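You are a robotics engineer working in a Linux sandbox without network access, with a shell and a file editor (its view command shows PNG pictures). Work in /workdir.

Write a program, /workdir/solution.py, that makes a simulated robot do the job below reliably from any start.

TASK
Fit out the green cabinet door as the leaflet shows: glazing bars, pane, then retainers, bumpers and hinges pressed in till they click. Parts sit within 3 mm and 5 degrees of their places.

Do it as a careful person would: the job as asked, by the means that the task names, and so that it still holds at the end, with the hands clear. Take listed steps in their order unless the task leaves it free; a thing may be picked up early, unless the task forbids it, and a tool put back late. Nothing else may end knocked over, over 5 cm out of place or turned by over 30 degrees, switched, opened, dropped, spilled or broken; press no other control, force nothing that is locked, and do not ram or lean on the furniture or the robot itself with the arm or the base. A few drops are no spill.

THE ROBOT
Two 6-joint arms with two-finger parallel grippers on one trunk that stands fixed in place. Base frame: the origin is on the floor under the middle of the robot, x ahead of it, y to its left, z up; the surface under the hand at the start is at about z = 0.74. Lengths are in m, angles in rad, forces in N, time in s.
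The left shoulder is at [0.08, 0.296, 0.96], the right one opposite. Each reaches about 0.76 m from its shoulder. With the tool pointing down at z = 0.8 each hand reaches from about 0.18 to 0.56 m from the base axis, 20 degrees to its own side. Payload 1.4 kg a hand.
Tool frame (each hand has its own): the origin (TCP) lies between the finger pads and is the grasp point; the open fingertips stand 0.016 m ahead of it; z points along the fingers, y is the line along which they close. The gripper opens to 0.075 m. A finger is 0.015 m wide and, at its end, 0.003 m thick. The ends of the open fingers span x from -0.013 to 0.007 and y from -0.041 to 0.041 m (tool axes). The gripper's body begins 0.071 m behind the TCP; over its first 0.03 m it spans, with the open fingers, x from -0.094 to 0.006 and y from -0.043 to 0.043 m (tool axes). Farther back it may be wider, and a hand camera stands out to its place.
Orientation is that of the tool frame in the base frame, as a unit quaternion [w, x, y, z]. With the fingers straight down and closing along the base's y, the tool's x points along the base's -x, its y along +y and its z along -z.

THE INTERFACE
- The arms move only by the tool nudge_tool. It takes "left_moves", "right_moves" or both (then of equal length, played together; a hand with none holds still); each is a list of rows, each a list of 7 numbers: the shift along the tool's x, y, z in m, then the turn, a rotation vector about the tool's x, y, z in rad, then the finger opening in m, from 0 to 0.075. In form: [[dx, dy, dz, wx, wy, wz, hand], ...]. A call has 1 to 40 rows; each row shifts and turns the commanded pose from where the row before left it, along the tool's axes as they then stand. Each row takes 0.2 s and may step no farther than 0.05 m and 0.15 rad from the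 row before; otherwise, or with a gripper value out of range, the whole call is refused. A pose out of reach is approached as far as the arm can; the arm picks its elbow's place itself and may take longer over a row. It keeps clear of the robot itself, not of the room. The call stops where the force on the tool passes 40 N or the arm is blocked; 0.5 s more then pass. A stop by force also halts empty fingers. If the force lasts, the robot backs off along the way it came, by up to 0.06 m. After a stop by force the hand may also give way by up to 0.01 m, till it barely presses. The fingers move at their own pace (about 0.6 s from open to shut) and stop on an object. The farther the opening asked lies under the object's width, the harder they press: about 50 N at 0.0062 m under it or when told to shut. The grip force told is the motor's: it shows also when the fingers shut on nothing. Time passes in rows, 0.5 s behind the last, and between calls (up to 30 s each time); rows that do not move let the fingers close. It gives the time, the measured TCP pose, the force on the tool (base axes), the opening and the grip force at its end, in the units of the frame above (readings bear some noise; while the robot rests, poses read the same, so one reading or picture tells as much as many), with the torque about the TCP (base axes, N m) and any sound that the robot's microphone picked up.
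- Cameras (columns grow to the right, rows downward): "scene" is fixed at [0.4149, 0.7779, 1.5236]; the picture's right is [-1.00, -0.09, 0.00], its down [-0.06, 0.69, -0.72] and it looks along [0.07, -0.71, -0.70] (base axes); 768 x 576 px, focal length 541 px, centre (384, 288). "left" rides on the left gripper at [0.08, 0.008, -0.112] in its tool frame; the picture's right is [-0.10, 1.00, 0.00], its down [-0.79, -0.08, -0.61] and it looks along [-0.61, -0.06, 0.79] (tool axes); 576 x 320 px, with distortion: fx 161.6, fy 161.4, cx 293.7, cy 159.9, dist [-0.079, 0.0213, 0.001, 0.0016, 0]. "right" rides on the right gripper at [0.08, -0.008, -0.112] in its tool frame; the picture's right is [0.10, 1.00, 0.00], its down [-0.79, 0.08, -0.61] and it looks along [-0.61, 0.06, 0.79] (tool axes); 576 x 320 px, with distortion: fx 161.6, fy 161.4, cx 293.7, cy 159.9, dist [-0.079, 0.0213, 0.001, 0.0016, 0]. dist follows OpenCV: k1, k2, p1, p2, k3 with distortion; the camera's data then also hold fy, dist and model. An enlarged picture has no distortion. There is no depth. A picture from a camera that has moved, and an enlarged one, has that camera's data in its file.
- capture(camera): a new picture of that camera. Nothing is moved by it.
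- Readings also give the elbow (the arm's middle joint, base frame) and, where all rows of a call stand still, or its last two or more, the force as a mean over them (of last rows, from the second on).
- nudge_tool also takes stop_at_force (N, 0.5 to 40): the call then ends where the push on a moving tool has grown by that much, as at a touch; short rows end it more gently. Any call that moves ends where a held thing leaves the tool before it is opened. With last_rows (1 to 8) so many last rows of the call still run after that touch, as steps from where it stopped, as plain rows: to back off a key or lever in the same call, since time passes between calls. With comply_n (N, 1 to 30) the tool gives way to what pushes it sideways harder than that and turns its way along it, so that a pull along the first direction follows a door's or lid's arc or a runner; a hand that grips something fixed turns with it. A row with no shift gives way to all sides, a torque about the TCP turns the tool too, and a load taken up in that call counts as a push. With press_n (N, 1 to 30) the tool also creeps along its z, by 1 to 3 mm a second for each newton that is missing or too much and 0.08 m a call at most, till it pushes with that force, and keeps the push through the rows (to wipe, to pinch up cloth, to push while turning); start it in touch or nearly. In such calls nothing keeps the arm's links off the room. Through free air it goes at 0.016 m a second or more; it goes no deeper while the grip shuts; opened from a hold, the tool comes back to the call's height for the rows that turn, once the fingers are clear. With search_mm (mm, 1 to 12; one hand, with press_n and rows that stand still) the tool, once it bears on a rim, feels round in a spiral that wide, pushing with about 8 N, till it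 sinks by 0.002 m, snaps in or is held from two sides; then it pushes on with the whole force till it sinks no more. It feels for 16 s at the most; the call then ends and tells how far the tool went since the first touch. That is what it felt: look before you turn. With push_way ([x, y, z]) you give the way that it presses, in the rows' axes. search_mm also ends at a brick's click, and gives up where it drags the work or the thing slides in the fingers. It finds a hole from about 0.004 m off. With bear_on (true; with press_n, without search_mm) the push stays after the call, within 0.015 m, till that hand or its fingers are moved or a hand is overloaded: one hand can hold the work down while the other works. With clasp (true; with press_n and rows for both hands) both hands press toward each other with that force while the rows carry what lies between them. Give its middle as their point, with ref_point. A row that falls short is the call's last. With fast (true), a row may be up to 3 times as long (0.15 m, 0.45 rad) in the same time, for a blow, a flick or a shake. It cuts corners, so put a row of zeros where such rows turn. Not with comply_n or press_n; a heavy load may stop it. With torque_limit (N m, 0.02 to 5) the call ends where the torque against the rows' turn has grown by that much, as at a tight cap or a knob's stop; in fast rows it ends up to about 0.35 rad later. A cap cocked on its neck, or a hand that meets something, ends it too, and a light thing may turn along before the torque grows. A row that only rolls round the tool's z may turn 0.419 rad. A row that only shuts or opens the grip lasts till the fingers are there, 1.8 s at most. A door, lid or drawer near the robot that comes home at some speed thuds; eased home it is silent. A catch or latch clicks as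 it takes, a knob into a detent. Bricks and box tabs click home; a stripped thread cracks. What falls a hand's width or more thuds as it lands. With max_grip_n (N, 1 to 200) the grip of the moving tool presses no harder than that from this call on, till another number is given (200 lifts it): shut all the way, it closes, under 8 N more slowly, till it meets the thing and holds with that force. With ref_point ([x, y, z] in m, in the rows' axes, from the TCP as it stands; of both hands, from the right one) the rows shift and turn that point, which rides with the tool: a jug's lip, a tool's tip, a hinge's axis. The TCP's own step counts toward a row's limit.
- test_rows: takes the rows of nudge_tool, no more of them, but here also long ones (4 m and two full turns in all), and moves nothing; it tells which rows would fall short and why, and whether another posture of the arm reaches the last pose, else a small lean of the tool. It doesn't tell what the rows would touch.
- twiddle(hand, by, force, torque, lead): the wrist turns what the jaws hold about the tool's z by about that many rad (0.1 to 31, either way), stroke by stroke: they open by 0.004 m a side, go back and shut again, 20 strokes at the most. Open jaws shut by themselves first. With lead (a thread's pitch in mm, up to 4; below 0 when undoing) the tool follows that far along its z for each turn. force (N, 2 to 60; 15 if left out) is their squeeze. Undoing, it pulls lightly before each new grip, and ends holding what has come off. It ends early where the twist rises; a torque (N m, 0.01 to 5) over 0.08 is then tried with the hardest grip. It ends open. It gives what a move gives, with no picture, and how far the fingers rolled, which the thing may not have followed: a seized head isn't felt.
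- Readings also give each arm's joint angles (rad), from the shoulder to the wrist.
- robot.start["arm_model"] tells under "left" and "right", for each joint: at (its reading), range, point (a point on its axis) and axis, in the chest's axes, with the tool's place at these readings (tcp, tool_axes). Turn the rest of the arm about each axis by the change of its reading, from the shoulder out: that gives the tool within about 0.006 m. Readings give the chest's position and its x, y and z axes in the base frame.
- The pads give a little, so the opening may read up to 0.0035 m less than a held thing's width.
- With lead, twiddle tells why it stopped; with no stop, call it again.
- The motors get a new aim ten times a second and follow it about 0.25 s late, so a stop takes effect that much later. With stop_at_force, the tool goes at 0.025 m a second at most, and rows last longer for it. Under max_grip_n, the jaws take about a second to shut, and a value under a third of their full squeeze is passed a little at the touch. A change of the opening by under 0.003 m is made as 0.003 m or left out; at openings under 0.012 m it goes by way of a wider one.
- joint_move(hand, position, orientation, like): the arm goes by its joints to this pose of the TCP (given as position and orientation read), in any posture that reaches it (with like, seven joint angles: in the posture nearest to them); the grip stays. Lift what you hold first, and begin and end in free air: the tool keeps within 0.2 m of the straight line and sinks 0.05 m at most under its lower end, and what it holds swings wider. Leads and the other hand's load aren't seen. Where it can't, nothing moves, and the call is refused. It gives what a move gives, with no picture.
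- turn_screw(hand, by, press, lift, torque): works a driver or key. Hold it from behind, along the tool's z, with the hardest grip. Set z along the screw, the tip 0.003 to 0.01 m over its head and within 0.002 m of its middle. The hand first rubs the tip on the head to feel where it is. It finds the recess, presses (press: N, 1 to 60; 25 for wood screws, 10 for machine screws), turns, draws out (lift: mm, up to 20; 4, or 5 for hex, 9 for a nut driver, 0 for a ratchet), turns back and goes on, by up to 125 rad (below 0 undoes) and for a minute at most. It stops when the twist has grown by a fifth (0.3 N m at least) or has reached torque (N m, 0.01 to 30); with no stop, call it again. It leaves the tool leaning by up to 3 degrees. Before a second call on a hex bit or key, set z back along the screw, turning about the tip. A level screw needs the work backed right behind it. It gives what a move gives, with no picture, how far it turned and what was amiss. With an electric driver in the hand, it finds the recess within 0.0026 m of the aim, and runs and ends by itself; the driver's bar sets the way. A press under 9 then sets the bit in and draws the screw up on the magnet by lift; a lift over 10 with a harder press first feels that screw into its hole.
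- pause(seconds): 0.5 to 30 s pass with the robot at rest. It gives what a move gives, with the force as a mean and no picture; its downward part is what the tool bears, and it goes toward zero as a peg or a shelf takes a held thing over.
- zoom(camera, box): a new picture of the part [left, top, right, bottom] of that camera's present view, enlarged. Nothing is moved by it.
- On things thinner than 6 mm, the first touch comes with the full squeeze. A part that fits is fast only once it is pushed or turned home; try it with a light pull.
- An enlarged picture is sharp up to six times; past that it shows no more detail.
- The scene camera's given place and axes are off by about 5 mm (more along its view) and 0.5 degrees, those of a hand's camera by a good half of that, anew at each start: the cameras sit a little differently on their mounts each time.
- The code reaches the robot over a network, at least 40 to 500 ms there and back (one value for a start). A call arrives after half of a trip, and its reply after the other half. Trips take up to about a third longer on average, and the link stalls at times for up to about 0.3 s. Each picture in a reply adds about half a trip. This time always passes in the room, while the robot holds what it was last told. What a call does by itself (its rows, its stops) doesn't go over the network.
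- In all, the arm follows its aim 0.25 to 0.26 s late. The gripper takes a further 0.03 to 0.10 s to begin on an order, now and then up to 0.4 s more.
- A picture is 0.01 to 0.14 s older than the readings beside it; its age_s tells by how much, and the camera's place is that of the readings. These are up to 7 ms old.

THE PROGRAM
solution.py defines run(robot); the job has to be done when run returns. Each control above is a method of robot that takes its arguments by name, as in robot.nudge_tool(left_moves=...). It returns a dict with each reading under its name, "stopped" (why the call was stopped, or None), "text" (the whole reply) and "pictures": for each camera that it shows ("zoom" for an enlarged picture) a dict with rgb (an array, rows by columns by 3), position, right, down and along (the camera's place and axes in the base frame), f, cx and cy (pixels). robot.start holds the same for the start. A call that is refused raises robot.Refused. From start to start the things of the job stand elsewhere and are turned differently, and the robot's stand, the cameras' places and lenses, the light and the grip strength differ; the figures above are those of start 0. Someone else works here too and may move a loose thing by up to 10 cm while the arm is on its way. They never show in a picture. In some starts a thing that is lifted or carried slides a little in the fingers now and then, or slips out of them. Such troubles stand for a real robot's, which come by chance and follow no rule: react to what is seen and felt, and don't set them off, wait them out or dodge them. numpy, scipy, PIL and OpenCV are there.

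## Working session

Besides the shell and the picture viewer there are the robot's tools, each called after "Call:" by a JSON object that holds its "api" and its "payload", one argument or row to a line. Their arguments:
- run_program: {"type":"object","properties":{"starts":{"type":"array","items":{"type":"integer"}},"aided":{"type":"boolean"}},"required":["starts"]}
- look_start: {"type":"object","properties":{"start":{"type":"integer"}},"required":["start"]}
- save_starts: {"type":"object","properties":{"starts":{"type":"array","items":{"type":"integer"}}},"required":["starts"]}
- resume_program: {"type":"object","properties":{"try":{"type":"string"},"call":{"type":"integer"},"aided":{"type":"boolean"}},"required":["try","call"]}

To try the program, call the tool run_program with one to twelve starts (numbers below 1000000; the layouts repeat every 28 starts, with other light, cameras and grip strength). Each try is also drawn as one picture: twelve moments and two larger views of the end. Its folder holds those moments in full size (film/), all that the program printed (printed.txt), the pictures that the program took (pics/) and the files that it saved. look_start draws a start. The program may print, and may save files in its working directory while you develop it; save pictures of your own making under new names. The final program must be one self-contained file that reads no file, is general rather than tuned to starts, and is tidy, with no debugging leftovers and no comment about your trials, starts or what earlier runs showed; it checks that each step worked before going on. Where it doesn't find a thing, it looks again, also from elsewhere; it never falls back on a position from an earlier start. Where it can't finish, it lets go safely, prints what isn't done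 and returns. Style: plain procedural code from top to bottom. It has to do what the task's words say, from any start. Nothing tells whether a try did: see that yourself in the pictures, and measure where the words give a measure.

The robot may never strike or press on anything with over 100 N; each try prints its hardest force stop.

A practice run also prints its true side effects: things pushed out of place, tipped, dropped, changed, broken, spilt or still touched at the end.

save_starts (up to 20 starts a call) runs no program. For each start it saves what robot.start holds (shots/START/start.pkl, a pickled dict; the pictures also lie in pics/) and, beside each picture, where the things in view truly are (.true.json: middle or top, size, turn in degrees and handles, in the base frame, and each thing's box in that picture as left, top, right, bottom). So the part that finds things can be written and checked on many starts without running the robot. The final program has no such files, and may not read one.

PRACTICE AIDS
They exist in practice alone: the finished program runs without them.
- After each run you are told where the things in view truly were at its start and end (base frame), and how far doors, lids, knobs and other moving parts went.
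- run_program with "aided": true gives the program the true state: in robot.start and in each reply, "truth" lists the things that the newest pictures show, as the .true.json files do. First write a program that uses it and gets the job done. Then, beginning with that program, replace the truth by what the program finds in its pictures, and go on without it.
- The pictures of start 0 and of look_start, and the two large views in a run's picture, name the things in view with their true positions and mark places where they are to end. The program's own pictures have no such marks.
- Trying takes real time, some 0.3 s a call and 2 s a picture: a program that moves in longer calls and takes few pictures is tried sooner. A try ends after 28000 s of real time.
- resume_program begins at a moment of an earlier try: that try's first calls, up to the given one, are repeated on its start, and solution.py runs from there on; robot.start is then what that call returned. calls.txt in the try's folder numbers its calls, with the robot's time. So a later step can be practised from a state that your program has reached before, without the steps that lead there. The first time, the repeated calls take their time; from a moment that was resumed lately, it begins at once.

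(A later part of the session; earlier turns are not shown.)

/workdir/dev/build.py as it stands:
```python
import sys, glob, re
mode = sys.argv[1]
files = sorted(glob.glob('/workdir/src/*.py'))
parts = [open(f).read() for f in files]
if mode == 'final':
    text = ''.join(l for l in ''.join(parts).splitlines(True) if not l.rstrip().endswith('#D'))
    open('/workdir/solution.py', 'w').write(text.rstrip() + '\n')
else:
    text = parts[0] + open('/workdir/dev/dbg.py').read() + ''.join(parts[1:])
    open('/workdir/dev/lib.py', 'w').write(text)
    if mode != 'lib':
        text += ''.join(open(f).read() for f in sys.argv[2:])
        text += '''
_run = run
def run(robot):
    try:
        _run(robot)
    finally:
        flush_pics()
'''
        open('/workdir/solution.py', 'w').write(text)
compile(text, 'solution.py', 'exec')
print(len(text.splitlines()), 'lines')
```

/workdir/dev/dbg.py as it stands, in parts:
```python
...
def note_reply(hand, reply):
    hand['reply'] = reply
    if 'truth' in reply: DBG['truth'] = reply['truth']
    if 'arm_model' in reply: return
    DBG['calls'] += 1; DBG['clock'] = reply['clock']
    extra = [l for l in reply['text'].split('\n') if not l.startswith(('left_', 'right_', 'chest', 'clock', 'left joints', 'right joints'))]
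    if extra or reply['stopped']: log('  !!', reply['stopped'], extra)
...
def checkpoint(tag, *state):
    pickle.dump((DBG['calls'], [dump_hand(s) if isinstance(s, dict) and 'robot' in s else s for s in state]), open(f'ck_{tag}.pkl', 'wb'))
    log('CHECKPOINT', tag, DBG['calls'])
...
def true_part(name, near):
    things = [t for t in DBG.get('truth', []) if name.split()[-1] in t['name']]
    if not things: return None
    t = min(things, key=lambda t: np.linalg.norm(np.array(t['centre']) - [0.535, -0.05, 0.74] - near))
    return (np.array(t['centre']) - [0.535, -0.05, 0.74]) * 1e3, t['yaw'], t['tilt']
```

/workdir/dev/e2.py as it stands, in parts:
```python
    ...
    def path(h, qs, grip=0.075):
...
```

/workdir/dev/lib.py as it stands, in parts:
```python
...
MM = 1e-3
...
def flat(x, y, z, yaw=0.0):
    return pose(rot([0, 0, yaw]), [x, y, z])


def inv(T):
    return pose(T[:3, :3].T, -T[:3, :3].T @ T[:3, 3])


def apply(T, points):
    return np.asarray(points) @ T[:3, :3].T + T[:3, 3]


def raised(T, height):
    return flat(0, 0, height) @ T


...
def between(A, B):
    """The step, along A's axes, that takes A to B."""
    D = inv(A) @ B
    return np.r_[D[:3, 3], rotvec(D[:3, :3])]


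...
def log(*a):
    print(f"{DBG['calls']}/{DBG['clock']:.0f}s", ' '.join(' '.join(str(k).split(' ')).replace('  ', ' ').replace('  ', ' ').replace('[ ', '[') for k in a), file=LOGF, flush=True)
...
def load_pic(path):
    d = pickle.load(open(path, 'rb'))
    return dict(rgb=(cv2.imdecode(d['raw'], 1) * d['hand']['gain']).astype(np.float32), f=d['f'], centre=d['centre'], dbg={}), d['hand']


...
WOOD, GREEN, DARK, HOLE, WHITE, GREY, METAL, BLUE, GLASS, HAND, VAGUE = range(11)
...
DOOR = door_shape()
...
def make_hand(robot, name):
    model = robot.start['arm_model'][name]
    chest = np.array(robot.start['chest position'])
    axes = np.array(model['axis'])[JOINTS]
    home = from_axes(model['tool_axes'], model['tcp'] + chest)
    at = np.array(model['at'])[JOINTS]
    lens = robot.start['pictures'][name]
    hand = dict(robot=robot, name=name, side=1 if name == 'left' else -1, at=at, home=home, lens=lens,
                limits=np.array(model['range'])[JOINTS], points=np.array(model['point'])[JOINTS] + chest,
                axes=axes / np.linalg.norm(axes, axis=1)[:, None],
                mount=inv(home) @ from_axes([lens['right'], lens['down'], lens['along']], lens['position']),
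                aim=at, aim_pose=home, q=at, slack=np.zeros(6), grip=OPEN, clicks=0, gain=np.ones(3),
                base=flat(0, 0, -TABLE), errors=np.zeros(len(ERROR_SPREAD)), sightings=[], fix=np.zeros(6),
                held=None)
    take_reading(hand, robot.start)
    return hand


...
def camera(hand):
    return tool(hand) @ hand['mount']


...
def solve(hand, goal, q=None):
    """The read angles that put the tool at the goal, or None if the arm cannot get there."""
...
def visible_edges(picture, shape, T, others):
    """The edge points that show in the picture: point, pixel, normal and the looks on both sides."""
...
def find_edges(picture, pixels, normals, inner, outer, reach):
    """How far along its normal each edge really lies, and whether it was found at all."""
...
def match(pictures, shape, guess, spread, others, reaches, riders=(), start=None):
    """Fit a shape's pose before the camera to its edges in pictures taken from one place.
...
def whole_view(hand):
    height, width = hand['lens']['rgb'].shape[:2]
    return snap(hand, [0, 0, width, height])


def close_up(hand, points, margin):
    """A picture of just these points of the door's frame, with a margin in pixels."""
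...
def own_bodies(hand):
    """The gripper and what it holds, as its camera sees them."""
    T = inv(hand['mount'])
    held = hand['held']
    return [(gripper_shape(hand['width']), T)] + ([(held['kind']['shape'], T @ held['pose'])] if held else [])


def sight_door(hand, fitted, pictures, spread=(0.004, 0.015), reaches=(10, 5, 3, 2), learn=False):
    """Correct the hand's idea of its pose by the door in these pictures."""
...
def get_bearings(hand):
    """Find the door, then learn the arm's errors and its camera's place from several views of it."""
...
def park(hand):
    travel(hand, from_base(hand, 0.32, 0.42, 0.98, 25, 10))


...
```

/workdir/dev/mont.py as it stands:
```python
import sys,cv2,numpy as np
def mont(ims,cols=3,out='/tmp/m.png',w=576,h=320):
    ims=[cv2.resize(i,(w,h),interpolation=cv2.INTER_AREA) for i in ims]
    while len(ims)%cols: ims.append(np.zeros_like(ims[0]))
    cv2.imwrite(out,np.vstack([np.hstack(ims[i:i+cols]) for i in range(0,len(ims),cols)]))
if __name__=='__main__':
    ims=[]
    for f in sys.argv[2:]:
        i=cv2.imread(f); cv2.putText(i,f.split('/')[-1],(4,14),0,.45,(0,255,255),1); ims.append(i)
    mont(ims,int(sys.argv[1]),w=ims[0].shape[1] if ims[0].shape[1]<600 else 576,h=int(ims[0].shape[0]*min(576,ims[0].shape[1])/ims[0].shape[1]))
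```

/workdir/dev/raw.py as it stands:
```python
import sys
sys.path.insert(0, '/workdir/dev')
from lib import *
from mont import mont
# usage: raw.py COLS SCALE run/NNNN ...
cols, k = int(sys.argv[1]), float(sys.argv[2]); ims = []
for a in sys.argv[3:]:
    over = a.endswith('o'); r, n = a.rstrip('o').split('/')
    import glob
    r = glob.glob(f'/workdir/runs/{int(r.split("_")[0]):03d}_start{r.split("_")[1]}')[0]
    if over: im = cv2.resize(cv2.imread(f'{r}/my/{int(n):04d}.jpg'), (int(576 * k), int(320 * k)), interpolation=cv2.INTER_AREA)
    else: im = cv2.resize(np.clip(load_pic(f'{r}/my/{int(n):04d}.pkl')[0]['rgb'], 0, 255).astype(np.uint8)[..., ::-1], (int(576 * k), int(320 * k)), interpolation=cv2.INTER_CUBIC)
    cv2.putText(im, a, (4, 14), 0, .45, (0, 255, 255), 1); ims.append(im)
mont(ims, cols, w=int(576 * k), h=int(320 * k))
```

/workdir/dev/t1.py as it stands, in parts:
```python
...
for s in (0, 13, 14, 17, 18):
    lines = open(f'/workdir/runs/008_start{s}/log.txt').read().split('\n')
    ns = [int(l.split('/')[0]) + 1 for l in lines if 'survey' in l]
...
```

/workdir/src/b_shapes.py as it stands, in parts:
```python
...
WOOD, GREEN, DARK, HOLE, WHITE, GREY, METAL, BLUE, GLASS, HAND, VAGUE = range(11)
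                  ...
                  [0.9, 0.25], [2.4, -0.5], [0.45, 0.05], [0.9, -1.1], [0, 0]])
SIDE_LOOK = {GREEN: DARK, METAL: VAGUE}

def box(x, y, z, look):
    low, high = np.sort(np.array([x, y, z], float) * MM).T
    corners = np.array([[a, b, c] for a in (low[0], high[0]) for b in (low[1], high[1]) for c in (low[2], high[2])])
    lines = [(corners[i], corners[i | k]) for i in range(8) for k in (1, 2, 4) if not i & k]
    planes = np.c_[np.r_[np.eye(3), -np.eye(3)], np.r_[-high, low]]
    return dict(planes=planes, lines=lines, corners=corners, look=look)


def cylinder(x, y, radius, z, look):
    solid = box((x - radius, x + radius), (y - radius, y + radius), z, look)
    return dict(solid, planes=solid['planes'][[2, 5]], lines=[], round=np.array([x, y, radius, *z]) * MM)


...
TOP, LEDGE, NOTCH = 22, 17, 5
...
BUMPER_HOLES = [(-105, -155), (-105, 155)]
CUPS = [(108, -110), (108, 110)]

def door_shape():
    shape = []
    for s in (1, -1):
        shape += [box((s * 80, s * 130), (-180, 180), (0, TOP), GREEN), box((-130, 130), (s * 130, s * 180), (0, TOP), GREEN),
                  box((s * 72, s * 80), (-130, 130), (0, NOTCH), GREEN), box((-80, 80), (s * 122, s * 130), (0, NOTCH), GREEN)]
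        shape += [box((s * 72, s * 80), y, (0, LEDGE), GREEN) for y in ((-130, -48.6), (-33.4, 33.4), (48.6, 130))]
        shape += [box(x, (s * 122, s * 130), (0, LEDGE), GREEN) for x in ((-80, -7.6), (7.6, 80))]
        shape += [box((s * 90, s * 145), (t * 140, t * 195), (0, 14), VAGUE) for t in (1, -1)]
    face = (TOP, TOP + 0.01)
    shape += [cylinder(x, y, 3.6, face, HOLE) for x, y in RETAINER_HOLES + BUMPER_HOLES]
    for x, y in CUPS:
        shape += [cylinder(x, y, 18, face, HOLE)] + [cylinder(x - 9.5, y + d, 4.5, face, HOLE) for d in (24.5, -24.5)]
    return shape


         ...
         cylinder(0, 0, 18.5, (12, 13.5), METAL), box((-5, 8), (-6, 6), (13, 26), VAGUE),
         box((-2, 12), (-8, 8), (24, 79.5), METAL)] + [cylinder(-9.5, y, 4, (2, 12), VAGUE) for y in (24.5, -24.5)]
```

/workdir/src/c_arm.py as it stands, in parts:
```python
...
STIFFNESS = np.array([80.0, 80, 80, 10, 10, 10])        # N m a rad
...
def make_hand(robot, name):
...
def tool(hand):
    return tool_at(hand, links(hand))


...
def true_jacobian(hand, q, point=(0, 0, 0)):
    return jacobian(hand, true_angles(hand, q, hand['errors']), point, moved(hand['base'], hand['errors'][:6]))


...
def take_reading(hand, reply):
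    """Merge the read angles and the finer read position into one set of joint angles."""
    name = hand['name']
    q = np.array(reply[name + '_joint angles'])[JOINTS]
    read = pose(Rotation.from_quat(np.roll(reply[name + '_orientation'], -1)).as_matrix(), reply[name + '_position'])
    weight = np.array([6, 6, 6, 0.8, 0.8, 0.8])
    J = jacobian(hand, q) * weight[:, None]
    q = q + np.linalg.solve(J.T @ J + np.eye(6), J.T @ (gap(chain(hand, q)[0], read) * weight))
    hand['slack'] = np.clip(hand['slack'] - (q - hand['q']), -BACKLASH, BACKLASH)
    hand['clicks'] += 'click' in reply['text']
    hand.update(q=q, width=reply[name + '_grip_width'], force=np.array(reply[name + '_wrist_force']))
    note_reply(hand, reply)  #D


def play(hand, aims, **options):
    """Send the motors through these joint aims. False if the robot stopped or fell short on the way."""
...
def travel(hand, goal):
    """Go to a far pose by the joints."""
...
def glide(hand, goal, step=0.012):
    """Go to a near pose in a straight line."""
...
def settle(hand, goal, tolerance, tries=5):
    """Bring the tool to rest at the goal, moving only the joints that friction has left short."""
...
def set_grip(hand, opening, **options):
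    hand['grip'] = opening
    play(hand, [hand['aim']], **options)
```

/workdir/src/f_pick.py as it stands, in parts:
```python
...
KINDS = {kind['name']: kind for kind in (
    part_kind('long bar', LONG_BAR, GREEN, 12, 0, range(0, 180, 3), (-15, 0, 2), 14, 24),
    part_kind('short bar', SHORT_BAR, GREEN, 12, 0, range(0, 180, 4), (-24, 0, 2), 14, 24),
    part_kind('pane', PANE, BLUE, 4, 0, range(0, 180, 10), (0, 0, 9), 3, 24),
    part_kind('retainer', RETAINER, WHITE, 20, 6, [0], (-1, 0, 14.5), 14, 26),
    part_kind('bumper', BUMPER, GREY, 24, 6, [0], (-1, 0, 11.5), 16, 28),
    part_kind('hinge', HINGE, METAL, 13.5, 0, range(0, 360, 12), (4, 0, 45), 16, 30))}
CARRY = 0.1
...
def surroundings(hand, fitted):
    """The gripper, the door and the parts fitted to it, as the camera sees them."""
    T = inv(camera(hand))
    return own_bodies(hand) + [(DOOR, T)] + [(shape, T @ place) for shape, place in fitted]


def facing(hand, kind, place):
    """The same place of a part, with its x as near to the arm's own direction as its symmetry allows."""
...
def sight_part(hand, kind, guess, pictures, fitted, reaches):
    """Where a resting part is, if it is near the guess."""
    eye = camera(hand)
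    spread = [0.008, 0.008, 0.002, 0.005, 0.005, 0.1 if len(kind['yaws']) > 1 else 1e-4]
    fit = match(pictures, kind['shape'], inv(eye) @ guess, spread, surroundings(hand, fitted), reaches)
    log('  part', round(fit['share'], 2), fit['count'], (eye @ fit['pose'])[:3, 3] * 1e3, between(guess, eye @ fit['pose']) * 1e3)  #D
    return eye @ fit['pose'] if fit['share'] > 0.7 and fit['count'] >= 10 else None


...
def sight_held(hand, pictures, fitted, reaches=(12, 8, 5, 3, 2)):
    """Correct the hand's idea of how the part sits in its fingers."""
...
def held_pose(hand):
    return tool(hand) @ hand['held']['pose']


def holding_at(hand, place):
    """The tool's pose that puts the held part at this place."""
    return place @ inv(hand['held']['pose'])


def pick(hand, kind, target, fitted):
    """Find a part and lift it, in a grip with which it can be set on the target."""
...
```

View /tmp/m.png

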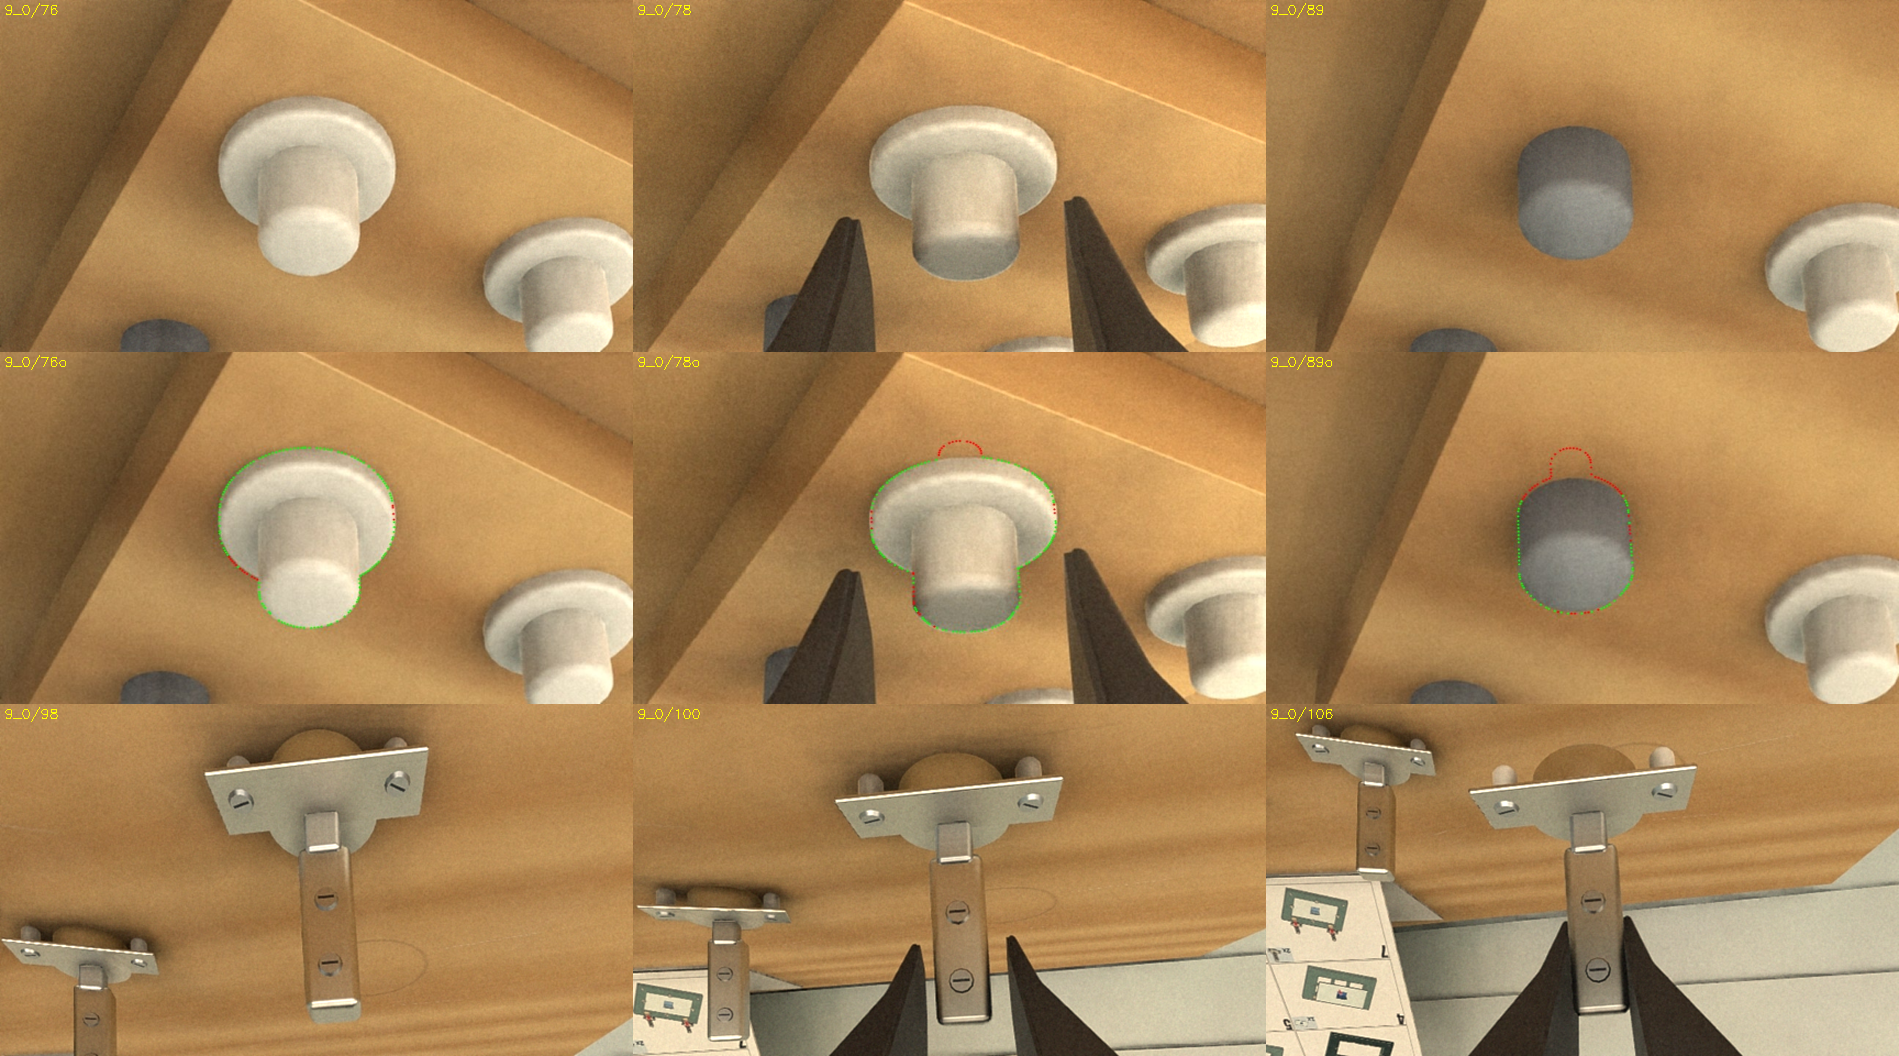

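```bash
cd /workdir; python3 dev/raw.py 3 1.1 9_0/33o 9_0/38o 9_0/44o 9_0/45o 9_0/51 9_0/66 9_0/116o 9_0/117o 9_0/136
```

```text
Traceback (most recent call last):
  File "/workdir/dev/raw.py", line 12, in <module>
    else: im = cv2.resize(np.clip(load_pic(f'{r}/my/{int(n):04d}.pkl')[0]['rgb'], 0, 255).astype(np.uint8)[..., ::-1], (int(576 * k), int(320 * k)), interpolation=cv2.INTER_CUBIC)
                                  ~~~~~~~~^^^^^^^^^^^^^^^^^^^^^^^^^^^^
  File "/workdir/dev/lib.py", line 113, in load_pic
    d = pickle.load(open(path, 'rb'))
                    ~~~~^^^^^^^^^^^^
FileNotFoundError: [Errno 2] No such file or directory: '/workdir/runs/009_start0/my/0066.pkl'
```

View /tmp/m.png

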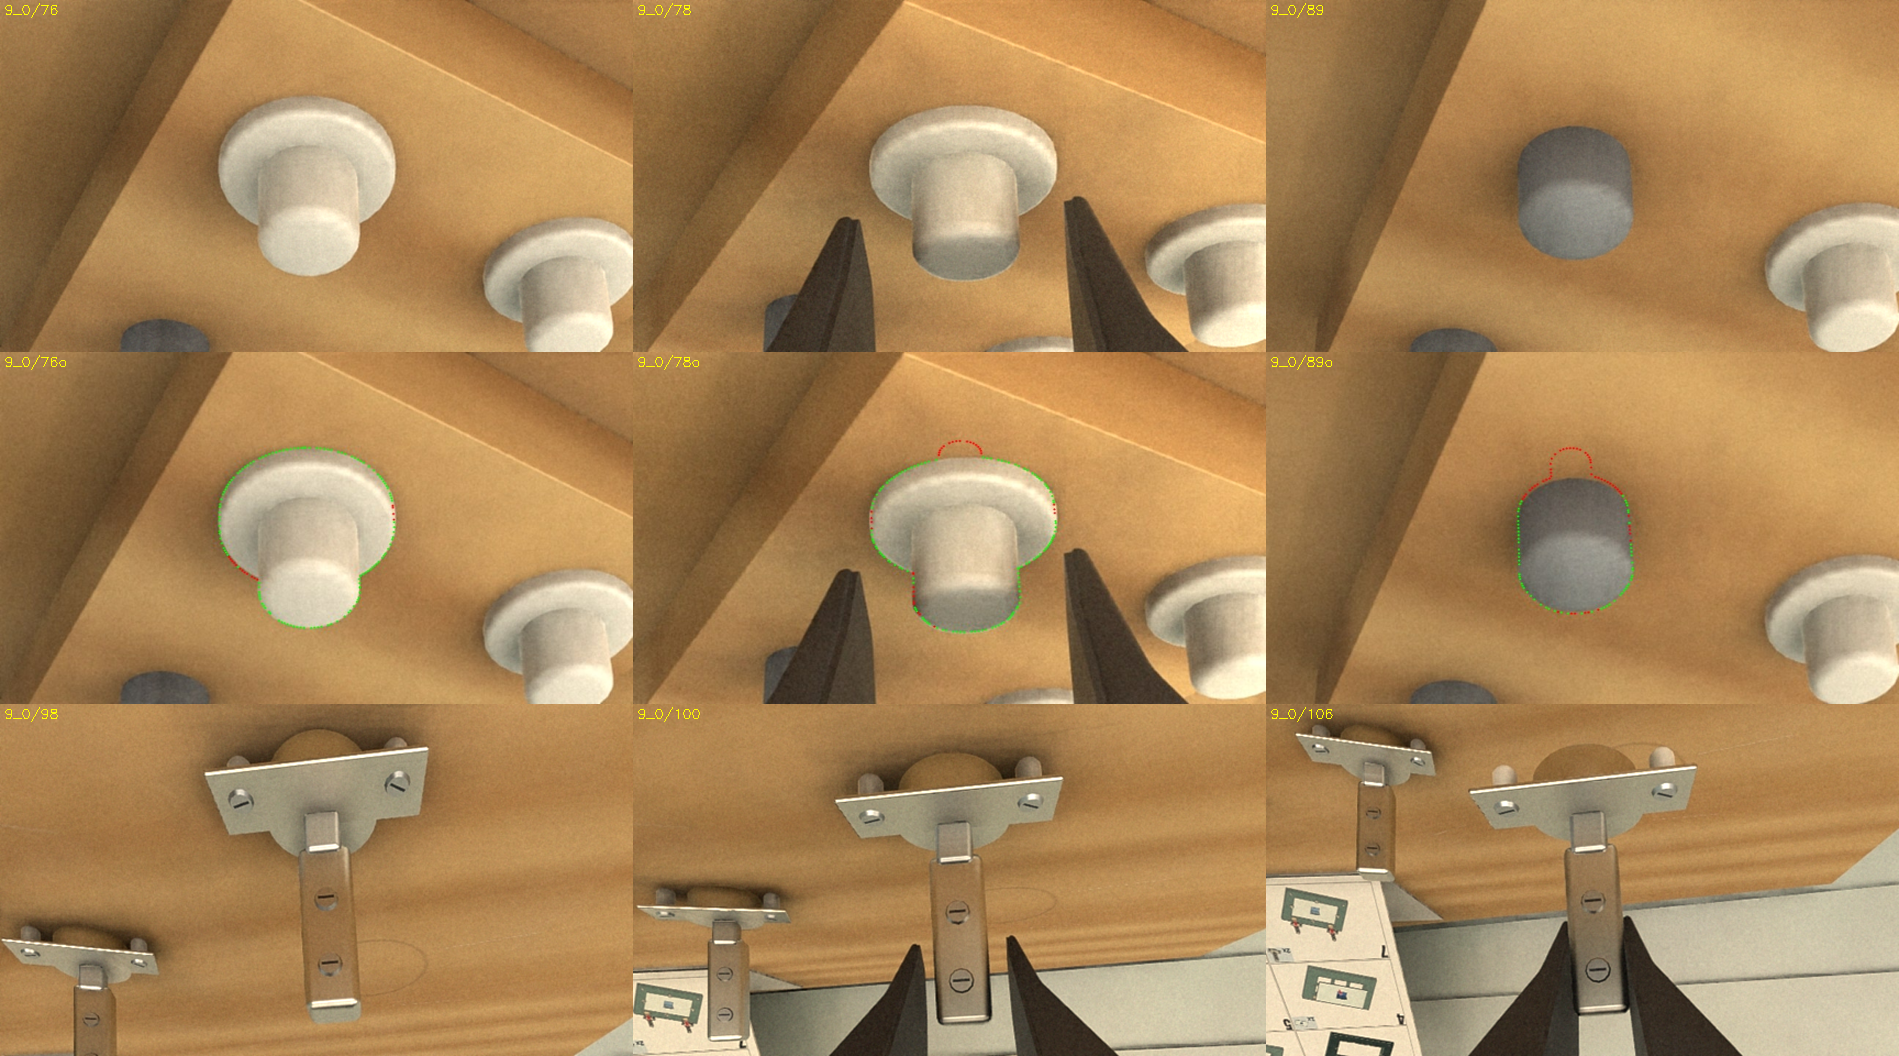

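```bash
cd /workdir; python3 dev/raw.py 3 1.1 9_0/33o 9_0/38o 9_0/44o 9_0/45o 9_0/51 9_0/67 9_0/116o 9_0/117o 9_0/136 && echo ok
```

```text
ok
```

View /tmp/m.png

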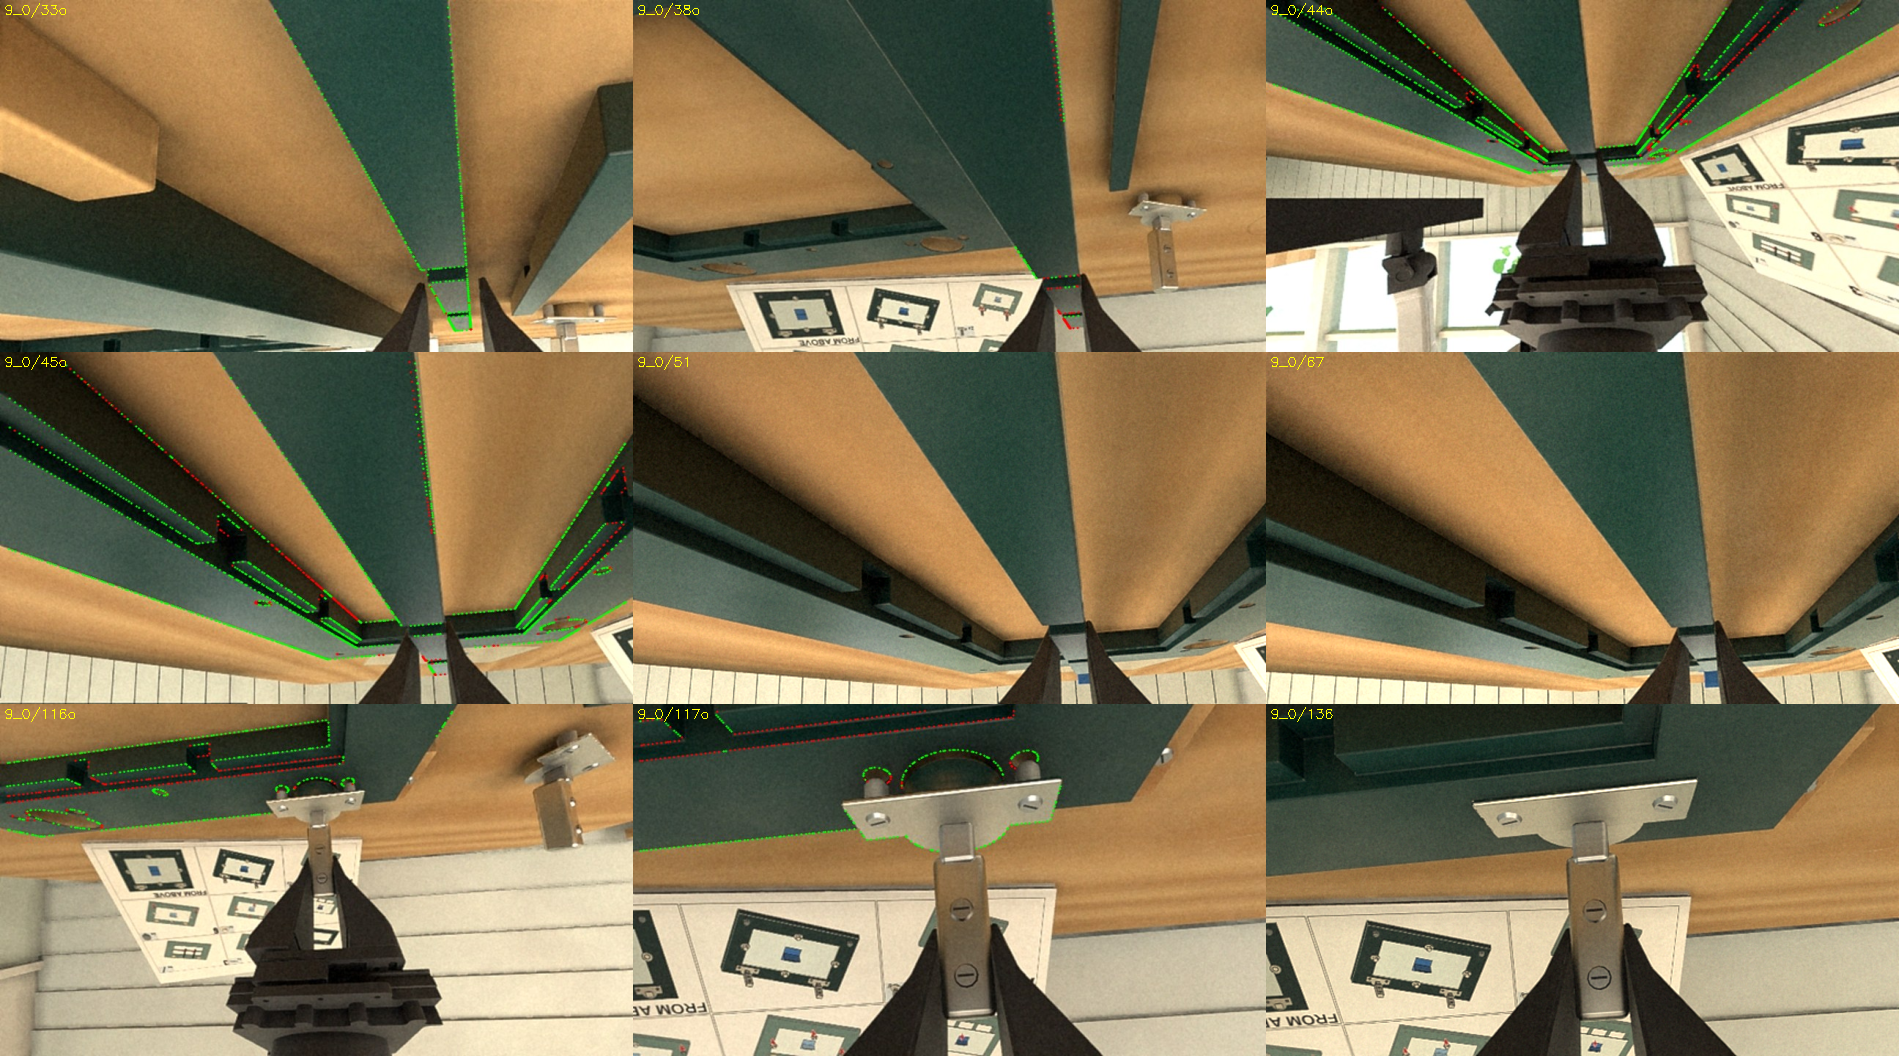

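```bash
cd /workdir; cat > dev/t2.py <<'EOF'
import sys, glob, re
sys.path.insert(0, '/workdir/dev')
from lib import *
np.set_printoptions(precision=2)
def edges_of(pic, shape, T, around, reach=3):
    points, pixels, normals, inner, outer = visible_edges(pic, shape, T, around)
    off, ok = find_edges(pic, pixels, normals, inner, outer, reach)
    seen = apply(T, points); n = normals * pic['f']
    pull = np.c_[n, -(n * seen[:, :2]).sum(1) / seen[:, 2]] / seen[:, 2:] @ T[:3, :3]
    return points[ok], off[ok], pull[ok], inner[ok], outer[ok]
rounds = [s['round'] for s in DOOR if 'round' in s]
vals = [sorted({round(abs(c[a]) * 1e3, 1) for s in DOOR if s['look'] == GREEN for c in s['corners']}) for a in range(3)]
keys = {}
def cols(p, pull):
    for r in rounds:
        d = p[:2] - r[:2]
        if abs(np.linalg.norm(d) - r[2]) < 1e-6:
            k = (round(r[0] * 1e3, 1) if r[1] else abs(round(r[0] * 1e3, 1)), abs(round(r[1] * 1e3, 1)))
            return {('hx', k): pull[0] * (1 if r[1] else np.sign(r[0])), ('hy', k): pull[1] * np.sign(r[1]), ('r', k): pull[:2] @ d / r[2]}
    out = {}
    for a in range(3):
        v = abs(p[a]) * 1e3
        for w in vals[a]:
            if abs(v - w) < 1e-4: out[('xyz'[a], w)] = pull[a] * (np.sign(p[a]) if a < 2 else 1)
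    return out
data = []
for run in sys.argv[1:]:
    for l in open(run + '/log.txt'):
        m = re.match(r'(\d+)/\d+s +door (0\.\d+) (\d+)', l)
        if not m or int(m[3]) < 500: continue
        try: pic, hand = load_pic(f'{run}/my/{int(m[1]):04d}.pkl')
        except FileNotFoundError: continue
        if pic['f'] < 200: continue
        fit = match([pic], DOOR, inv(camera(hand)), [0.02] * 3 + [0.05] * 3, own_bodies(hand), (8, 5, 3, 2))
        pts, off, pull, inner, outer = edges_of(pic, DOOR, fit['pose'], own_bodies(hand), 4)
        data.append((pts, off, pull, [cols(p, u) for p, u in zip(pts, pull)]))
print(len(data), 'pictures')
for d in data:
    for c in d[3]:
        for k in c: keys.setdefault(k, len(keys))
x = np.zeros(len(keys)); poses = [np.zeros(6) for d in data]
Bs = []
for pts, off, pull, cs in data:
    B = np.zeros((len(pts), len(keys)))
    for i, c in enumerate(cs):
        for k, v in c.items(): B[i, keys[k]] = v
    Bs.append(B)
for scale in (3, 2, 1.5, 1, 1, 0.7, 0.7):
    H = np.diag([1 / (1e-6 if k in (('x', 130), ('y', 180), ('z', 22)) else 2e-3) ** 2 for k in keys]); g = np.zeros(len(keys)); keep = []
    for (pts, off, pull, cs), B, p in zip(data, Bs, poses):
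        A = np.c_[pull, np.cross(pts, pull)]
        w = 1 / (1 + ((off - A @ p - B @ x) / scale) ** 2) ** 2
        Ai = np.linalg.inv(A.T @ (A * w[:, None])); AB = A.T @ (B * w[:, None]); Ao = A.T @ (w * off)
        H += B.T @ (B * w[:, None]) - AB.T @ Ai @ AB; g += B.T @ (w * off) - AB.T @ Ai @ Ao; keep.append((Ai, AB, Ao))
    x = np.linalg.solve(H, g); poses = [Ai @ (Ao - AB @ x) for Ai, AB, Ao in keep]
sd = np.sqrt(np.diag(np.linalg.inv(H)))
print('; '.join('%s %s %+.2f(%.2f)' % (k[0], k[1], x[i] * 1e3, sd[i] * 1e3) for k, i in sorted(keys.items(), key=str)))
EOF
python3 dev/t2.py runs/008_start* runs/009_start*
```

```text
66 pictures
hx (np.float64(0.0), np.float64(137.0)) +0.02(0.04); hx (np.float64(108.0), np.float64(110.0)) -0.77(0.02); hx (np.float64(87.0), np.float64(0.0)) +0.01(0.03); hx (np.float64(98.5), np.float64(134.5)) -0.62(0.03); hx (np.float64(98.5), np.float64(85.5)) -0.63(0.03); hy (np.float64(0.0), np.float64(137.0)) +0.17(0.05); hy (np.float64(108.0), np.float64(110.0)) +0.01(0.03); hy (np.float64(87.0), np.float64(0.0)) +0.00(2.00); hy (np.float64(98.5), np.float64(134.5)) +0.01(0.04); hy (np.float64(98.5), np.float64(85.5)) +0.06(0.03); r (np.float64(0.0), np.float64(137.0)) -0.36(0.02); r (np.float64(108.0), np.float64(110.0)) -0.47(0.01); r (np.float64(87.0), np.float64(0.0)) -0.34(0.02); r (np.float64(98.5), np.float64(134.5)) -0.45(0.02); r (np.float64(98.5), np.float64(85.5)) -0.51(0.02); x 130.0 -0.00(0.00); x 7.6 -0.06(0.04); x 72.0 -0.01(0.01); x 80.0 -0.08(0.02); y 122.0 +0.11(0.03); y 130.0 +0.29(0.03); y 180.0 +0.00(0.00); y 33.4 -0.04(0.03); y 48.6 +0.14(0.04); z 0.0 +0.86(0.02); z 17.0 -0.16(0.01); z 22.0 +0.00(0.00); z 5.0 -0.75(0.04)
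```

```bash
cd /workdir; python3 - <<'EOF'
import re
def sub(f, a, b):
    s = open(f).read(); assert s.count(a) == 1, (f, a, s.count(a)); open(f, 'w').write(s.replace(a, b))
f = 'src/b_shapes.py'
sub(f, "CUPS = [(108, -110), (108, 110)]", "CUPS = [(107.4, -110), (107.4, 110)]")
s = open(f).read()
s = s.replace("(0, TOP), GREEN)", "(0.8, TOP), GREEN)").replace("(0, NOTCH), GREEN)", "(0.8, NOTCH), GREEN)").replace("(0, LEDGE), GREEN)", "(0.8, LEDGE), GREEN)")
s = s.replace("cylinder(x, y, 3.6, face", "cylinder(x, y, 3.25, face").replace("cylinder(x, y, 18, face", "cylinder(x, y, 17.55, face").replace("y + d, 4.5, face", "y + d, 4.05, face")
s = s.replace("SIDE_LOOK = {GREEN: DARK, METAL: VAGUE}", "SIDE_LOOK = {GREEN: DARK}")
s = s.replace("box((-2, 12), (-8, 8), (24, 79.5), METAL)] + [cylinder(-9.5, y, 4, (2, 12), VAGUE) for y in (24.5, -24.5)]", "box((-2, 12), (-8, 8), (24, 79.5), VAGUE)] + [cylinder(-9.5, y, 4, (2, 12), WHITE) for y in (24.5, -24.5)]\nBLOCK_TOP = [cylinder(0, 0, 22, (0, 9.9), WOOD)]")
open(f, 'w').write(s)
f = 'src/f_pick.py'
sub(f, "(-15, 0, 2), 14, 24)", "(-70, 0, 2), 14, 24)")
sub(f, "(-24, 0, 2), 14, 24)", "(-30, 0, 2), 14, 24)")
sub(f, "(-1, 0, 14.5), 14, 26)", "(-1, 0, 17), 14, 26)")
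sub(f, "(-1, 0, 11.5), 16, 28)", "(-1, 0, 13.5), 16, 28)")
sub(f, "    fit = match(pictures, kind['shape'], inv(eye) @ guess, spread, surroundings(hand, fitted), reaches)\n",
 "    riders = [(BLOCK_TOP, np.eye(4))] if kind['rest'] else []\n    fit = match(pictures, kind['shape'], inv(eye) @ guess, spread, surroundings(hand, fitted), reaches, riders)\n")
f = 'src/c_arm.py'
sub(f, "hand['clicks'] += 'click' in reply['text']", "hand['clicks'] += 'snap' in reply['text'] or 'click' in reply['text']")
f = 'dev/dbg.py'
sub(f, "'left joints', 'right joints'))]", "'left joints', 'right joints', 'stops so far', 'stopped in'))]")
EOF
cat > dev/e8.py <<'EOF'
def bear(hand, goal, point, force, lead):
    q = solve(hand, goal)
    return q + lead + true_jacobian(hand, q, point).T @ np.r_[force, 0, 0, 0] / STIFFNESS

def look(hand, target, fitted):
    kind = hand['held']['kind']
    pics = [whole_view(hand), close_up(hand, np.r_[apply(held_pose(hand), kind['corners']), apply(target, kind['corners'])], 10)]
    sight_door(hand, fitted, pics); sight_held(hand, pics[1:], fitted)
    log('  at', between(target, held_pose(hand)) * 1e3, 'truth', true_part(kind['name'], target[:3, 3]))

def run(robot):
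    left, right = make_hand(robot, 'left'), make_hand(robot, 'right')
    park(right); get_bearings(left); fitted = []
    hand = left
    for name, xy in (('retainer', (0.087, 0)), ('bumper', (-0.105, 0.155))):
        kind = KINDS[name]; target = facing(left, kind, flat(*xy, 0.012))
        try:
            pick(hand, kind, target, fitted)
        except Trouble as e:
            log('TROUBLE', e); set_grip(left, 0.03); glide(left, raised(tool(left), 0.08)); pick(hand, kind, target, fitted)
        travel(hand, holding_at(hand, raised(target, CARRY)))
        for h in (0.03, 0.015):
            glide(hand, holding_at(hand, raised(target, h))); look(hand, target, fitted)
        checkpoint(name, left, right, target)
        for dx, dy in ((0, 2), (-2, 0), (2, 0), (-2, -1.5), (-2, 1), (-4, 0), (0, 0), (0, 0)):
            off = target @ flat(dx * MM, dy * MM, 0)
            glide(hand, holding_at(hand, raised(off, 0.015)))
            settle(hand, holding_at(hand, raised(off, 0.014)), 0.0007, 3)
            log('TRY', dx, dy, between(target, held_pose(hand))[:3] * 1e3)
            for h in (0.008, 0.004, 0.0):
                glide(hand, holding_at(hand, raised(off, h)), 0.002)
                log('  down', round(h * 1e3), between(target, held_pose(hand))[:3] * 1e3, hand['force'][2])
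            if dy == 2: look(hand, target, fitted)
            if hand['clicks'] or (dx, dy) == (0, 0) and held_pose(hand)[2, 3] < 0.019: break
        q = solve(hand, holding_at(hand, target)); point = hand['held']['pose'][:3, 3]
        for f in (6, 9, 12, 16, 20):
            n = hand['clicks']
            play(hand, [bear(hand, holding_at(hand, target), point, [0, 0, -k], 0) for k in np.r_[np.arange(3, f, 3), f, f, f, np.arange(f - 4, 2, -4), 2]])
            log('  press', f, between(target, held_pose(hand)) * 1e3, hand['force'])
            if hand['clicks'] > n: break
        hand['clicks'] = 0
        look(hand, target, fitted)
        set_grip(hand, kind['opening']); hand['held'] = None
        glide(hand, raised(tool(hand), 0.04)); close_up(hand, apply(target, kind['corners']), 15)
        log('  truth', true_part(kind['name'], target[:3, 3]))
        glide(hand, raised(tool(hand), 0.06), 0.02)
        fitted.append((kind['shape'], target))
EOF
python3 dev/build.py dev dev/e8.py
```

```text
958 lines
```

Call:
{"api": "run_program", "payload": {
  "starts": [0,14],
  "aided": true
}}

```text
start 0: the program crashed; ended at 63 s after 39 calls; force stops 0; side effects: none; picture: runs/010_start0/film.png
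truly, at the start (base frame, m): long glazing bar middle [0.542, 0.179, 0.746], turned -3.0 degrees; short glazing bar middle [0.529, 0.218, 0.746], turned -91.0 degrees; short glazing bar middle [0.45, 0.289, 0.746], turned -86.0 degrees; clear pane middle [0.542, -0.391, 0.757], turned -24.0 degrees; glass retainer middle [0.396, 0.443, 0.758], turned -108.0 degrees; glass retainer middle [0.445, 0.426, 0.758], turned -108.0 degrees; glass retainer middle [0.495, 0.41, 0.758], turned -108.0 degrees; glass retainer middle [0.381, 0.397, 0.758], turned -108.0 degrees; stem bumper middle [0.43, 0.381, 0.757], turned -108.0 degrees; stem bumper middle [0.48, 0.365, 0.757], turned -108.0 degrees; cup hinge middle [0.655, 0.258, 0.78], turned -116.0 degrees; cup hinge middle [0.592, 0.398, 0.78], turned -95.0 degrees; fittings block middle [0.438, 0.404, 0.748], turned -108.0 degrees; green door frame middle [0.535, -0.05, 0.751], turned -90.0 degrees
truly, at the end (base frame, m): long glazing bar middle [0.542, 0.179, 0.746], turned -3.0 degrees; short glazing bar middle [0.529, 0.218, 0.746], turned -91.0 degrees; short glazing bar middle [0.45, 0.289, 0.746], turned -86.0 degrees; clear pane middle [0.542, -0.391, 0.757], turned -24.0 degrees; glass retainer middle [0.396, 0.443, 0.758], turned -108.0 degrees; glass retainer middle [0.445, 0.426, 0.758], turned -108.0 degrees; glass retainer middle [0.495, 0.41, 0.758], turned -108.0 degrees; glass retainer middle [0.381, 0.397, 0.758], turned -108.0 degrees; stem bumper middle [0.43, 0.381, 0.757], turned -108.0 degrees; stem bumper middle [0.48, 0.365, 0.757], turned -108.0 degrees; cup hinge middle [0.655, 0.258, 0.78], turned -116.0 degrees; cup hinge middle [0.592, 0.398, 0.78], turned -95.0 degrees; fittings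 block middle [0.438, 0.404, 0.748], turned -108.0 degrees
Traceback (most recent call last):
  File "solution.py", line 922, in run
    pick(hand, kind, target, fitted)
    ~~~~^^^^^^^^^^^^^^^^^^^^^^^^^^^^
  File "solution.py", line 888, in pick
    raise Trouble('the %s is no longer where it was' % kind['name'])
<run_path>.Trouble: the retainer is no longer where it was

During handling of the above exception, another exception occurred:

Traceback (most recent call last):
  File "solution.py", line 956, in run
    _run(robot)
    ~~~~^^^^^^^
  File "solution.py", line 924, in run
    log('TROUBLE', e); set_grip(left, 0.03); glide(left, raised(tool(left), 0.08)); pick(hand, kind, target, fitted)
                                                                                    ~~~~^^^^^^^^^^^^^^^^^^^^^^^^^^^^
  File "solution.py", line 888, in pick
    raise Trouble('the %s is no longer where it was' % kind['name'])
<run_path>.Trouble: the retainer is no longer where it was

start 14: the program crashed; ended at 181 s after 113 calls; force stops 0; side effects: none; picture: runs/010_start14/film.png
truly, at the start (base frame, m): long glazing bar middle [0.471, 0.196, 0.746], turned 2.0 degrees; short glazing bar middle [0.554, 0.238, 0.746], turned -93.0 degrees; short glazing bar middle [0.476, 0.288, 0.746], turned -96.0 degrees; clear pane middle [0.645, -0.394, 0.757], turned -29.0 degrees; glass retainer middle [0.458, 0.429, 0.758], turned -106.0 degrees; glass retainer middle [0.508, 0.415, 0.758], turned -106.0 degrees; glass retainer middle [0.558, 0.401, 0.758], turned -106.0 degrees; glass retainer middle [0.445, 0.383, 0.758], turned -106.0 degrees; stem bumper middle [0.495, 0.369, 0.757], turned -106.0 degrees; stem bumper middle [0.545, 0.355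, 0.757], turned -106.0 degrees; cup hinge middle [0.691, 0.283, 0.78], turned -93.0 degrees; cup hinge middle [0.647, 0.398, 0.78], turned -71.0 degrees; fittings block middle [0.501, 0.392, 0.748], turned -106.0 degrees; green door frame middle [0.535, -0.05, 0.751], turned -90.0 degrees
truly, at the end (base frame, m): long glazing bar middle [0.471, 0.196, 0.746], turned 2.0 degrees; short glazing bar middle [0.554, 0.238, 0.746], turned -93.0 degrees; clear pane middle [0.645, -0.394, 0.757], turned -29.0 degrees; glass retainer middle [0.458, 0.429, 0.758], turned -106.0 degrees; glass retainer middle [0.508, 0.415, 0.758], turned -106.0 degrees; glass retainer middle [0.558, 0.401, 0.758], turned -106.0 degrees; glass retainer middle [0.621, -0.049, 0.765], turned -151.0 degrees; stem bumper middle [0.495, 0.369, 0.757], turned -106.0 degrees; stem bumper middle [0.545, 0.354, 0.757], turned -106.0 degrees; cup hinge middle [0.691, 0.283, 0.78], turned -93.0 degrees; cup hinge middle [0.647, 0.398, 0.78], turned -71.0 degrees; fittings block middle [0.501, 0.392, 0.748], turned -106.0 degrees; green door frame middle [0.534, -0.049, 0.751], turned -90.0 degrees
Traceback (most recent call last):
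  File "solution.py", line 922, in run
    pick(hand, kind, target, fitted)
    ~~~~^^^^^^^^^^^^^^^^^^^^^^^^^^^^
  File "solution.py", line 888, in pick
    raise Trouble('the %s is no longer where it was' % kind['name'])
<run_path>.Trouble: the bumper is no longer where it was

During handling of the above exception, another exception occurred:

Traceback (most recent call last):
  File "solution.py", line 956, in run
    _run(robot)
    ~~~~^^^^^^^
  File "solution.py", line 924, in run
    log('TROUBLE', e); set_grip(left, 0.03); glide(left, raised(tool(left), 0.08)); pick(hand, kind, target, fitted)
                                                                                    ~~~~^^^^^^^^^^^^^^^^^^^^^^^^^^^^
  File "solution.py", line 888, in pick
    raise Trouble('the %s is no longer where it was' % kind['name'])
<run_path>.Trouble: the bumper is no longer where it was
```

```bash
cd /workdir; for s in 0 14; do echo == $s; sed -n '/PICK/,$p' runs/010_start$s/log.txt | grep -v -E "settled|  part" | cut -c1-170; done
```

```text
== 0
25/34s PICK retainer [-155. 452.  5.9] yaw 18 tilt 49
30/44s TROUBLE the retainer is no longer where it was
34/53s PICK retainer [-155.7 451.5 5.9] yaw 18 tilt 49
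== 14
24/40s PICK retainer [-92.8 435.5 5.9] yaw 13 tilt 47
32/55s  width 0.0122 60.0 [18.4 -0. 27.8]
35/58s  held 0.69 88 [-0.3 -0.1 1.1 12. 9.3 -0. ]
39/66s  door 0.59 1242 [-1.6 -0.4 -1. 2.8 3.8 -2.8]
39/66s  held 0.49 40 [1.1 -0.2 0. 0.1 -24.8 -0. ]
39/66s  at [-2.9 -0.3 29.2 -1.8 4.9 -0.6] truth (array([84., 2., 54.]), -151.0, 1)
42/69s  door 0.56 1082 [0.6 -0.1 0.6 -0.7 -1.1 0.9]
42/69s  held 0.45 41 [0.7 -0.1 -0.2 0. -0.7 -0. ]
42/69s  at [1.2 -0.2 18.8 -1.6 -3.9 0.1] truth (array([87., 0., 43.]), -151.0, 1)
42/69s CHECKPOINT retainer 42
46/75s TRY 0 2 [0.3 2.3 13. ]
47/77s  down 8 [1.4 1.9 11.2] 2.9
48/79s  down 4 [3.1 1.8 9.8] 2.5
49/81s  down 0 [5.6 1.8 9.1] 3.5
51/81s  door 0.51 928 [0.5 0.6 0.8 -1.1 1.4 2.6]
51/81s  held 0.54 54 [-0. 0. 0. 1.3 -1.7 -0. ]
51/81s  at [5.7 2.5 9.9 0.8 -29.9 2.8] truth (array([92., 0., 35.]), -151.0, 2)
55/87s TRY -2 0 [2. -0.5 19.4]
56/89s  down 8 [-0.3 -0.5 10.6] 1.7
57/91s  down 4 [0.8 -0.5 8.6] 3.2
58/93s  down 0 [0.7 -0.5 4. ] 2.3
62/98s TRY 2 0 [2. -0.1 12.1]
63/99s  down 8 [1.3 -0.1 8.4] 1.2
64/101s  down 4 [1.6 -0.1 5.5] 1.9
65/102s  down 0 [1.8 -0.1 1.5] 3.2
69/107s TRY -2 -1.5 [-2.6 -3.5 15.3]
70/109s  down 8 [-1.1 -2.8 10.6] 1.0
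71/111s  down 4 [1.3 -2.7 10.1] 3.6
72/113s  down 0 [1.8 -2.7 10.1] 2.9
75/116s TRY -2 1 [-1.8 1.4 13.7]
76/118s  down 8 [-0.7 1.2 11.1] 0.8
77/120s  down 4 [-0.4 1.5 10.1] 0.0
78/122s  down 0 [-0.2 1.4 4. ] 1.9
82/127s TRY -4 0 [-3.4 -1.8 14.9]
83/128s  down 8 [-4.4 -1.7 10.3] 3.3
84/130s  down 4 [-1. -1.4 10.8] 1.9
85/133s  down 0 [0.6 -1. 8.9] 2.5
89/137s TRY 0 0 [-0.8 0.4 10.8]
90/139s  down 8 [0.1 0.5 8.8] 1.5
91/140s  down 4 [1. 0.5 7.4] 1.4
92/142s  down 0 [0.4 0.5 2.7] 3.3
93/144s  press 6 [-0.2 0.4 1.7 -0.1 0.2 1. ] [4.5 -3. 0. ]
94/146s  press 9 [0.1 0.3 1.2 -0.7 -1.3 0.3] [-2.8 0.2 2.6]
95/149s  !! None ['heard: snap']
95/149s  press 12 [-0.5 0.3 -0.1 -0.6 -8.1 0.3] [-9.1 4.9 0.7]
97/149s  door 0.54 835 [1.8 -1.1 -0.2 -1.8 -2.9 -3.9]
97/149s  held 0.77 56 [-0.4 -0.1 -0.1 -5.4 23. 0. ]
97/149s  at [1.4 0.1 -0.3 -6. 11.5 -3.6] truth (array([86., 1., 25.]), -151.0, 0)
98/152s  !! None ["left hand out of reach, approached as far as the arm can: row 1 (row 1: the arm can't take that pose from this posture; short by 0.0 m and 0.07 rad)"]
100/154s  truth (array([86., 1., 25.]), -151.0, 0)
103/161s PICK bumper [-43.6 420. 5.9] yaw 9 tilt 29
106/167s TROUBLE the bumper is no longer where it was
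110/174s PICK bumper [-42.6 420.1 5.8] yaw 9 tilt 29
```

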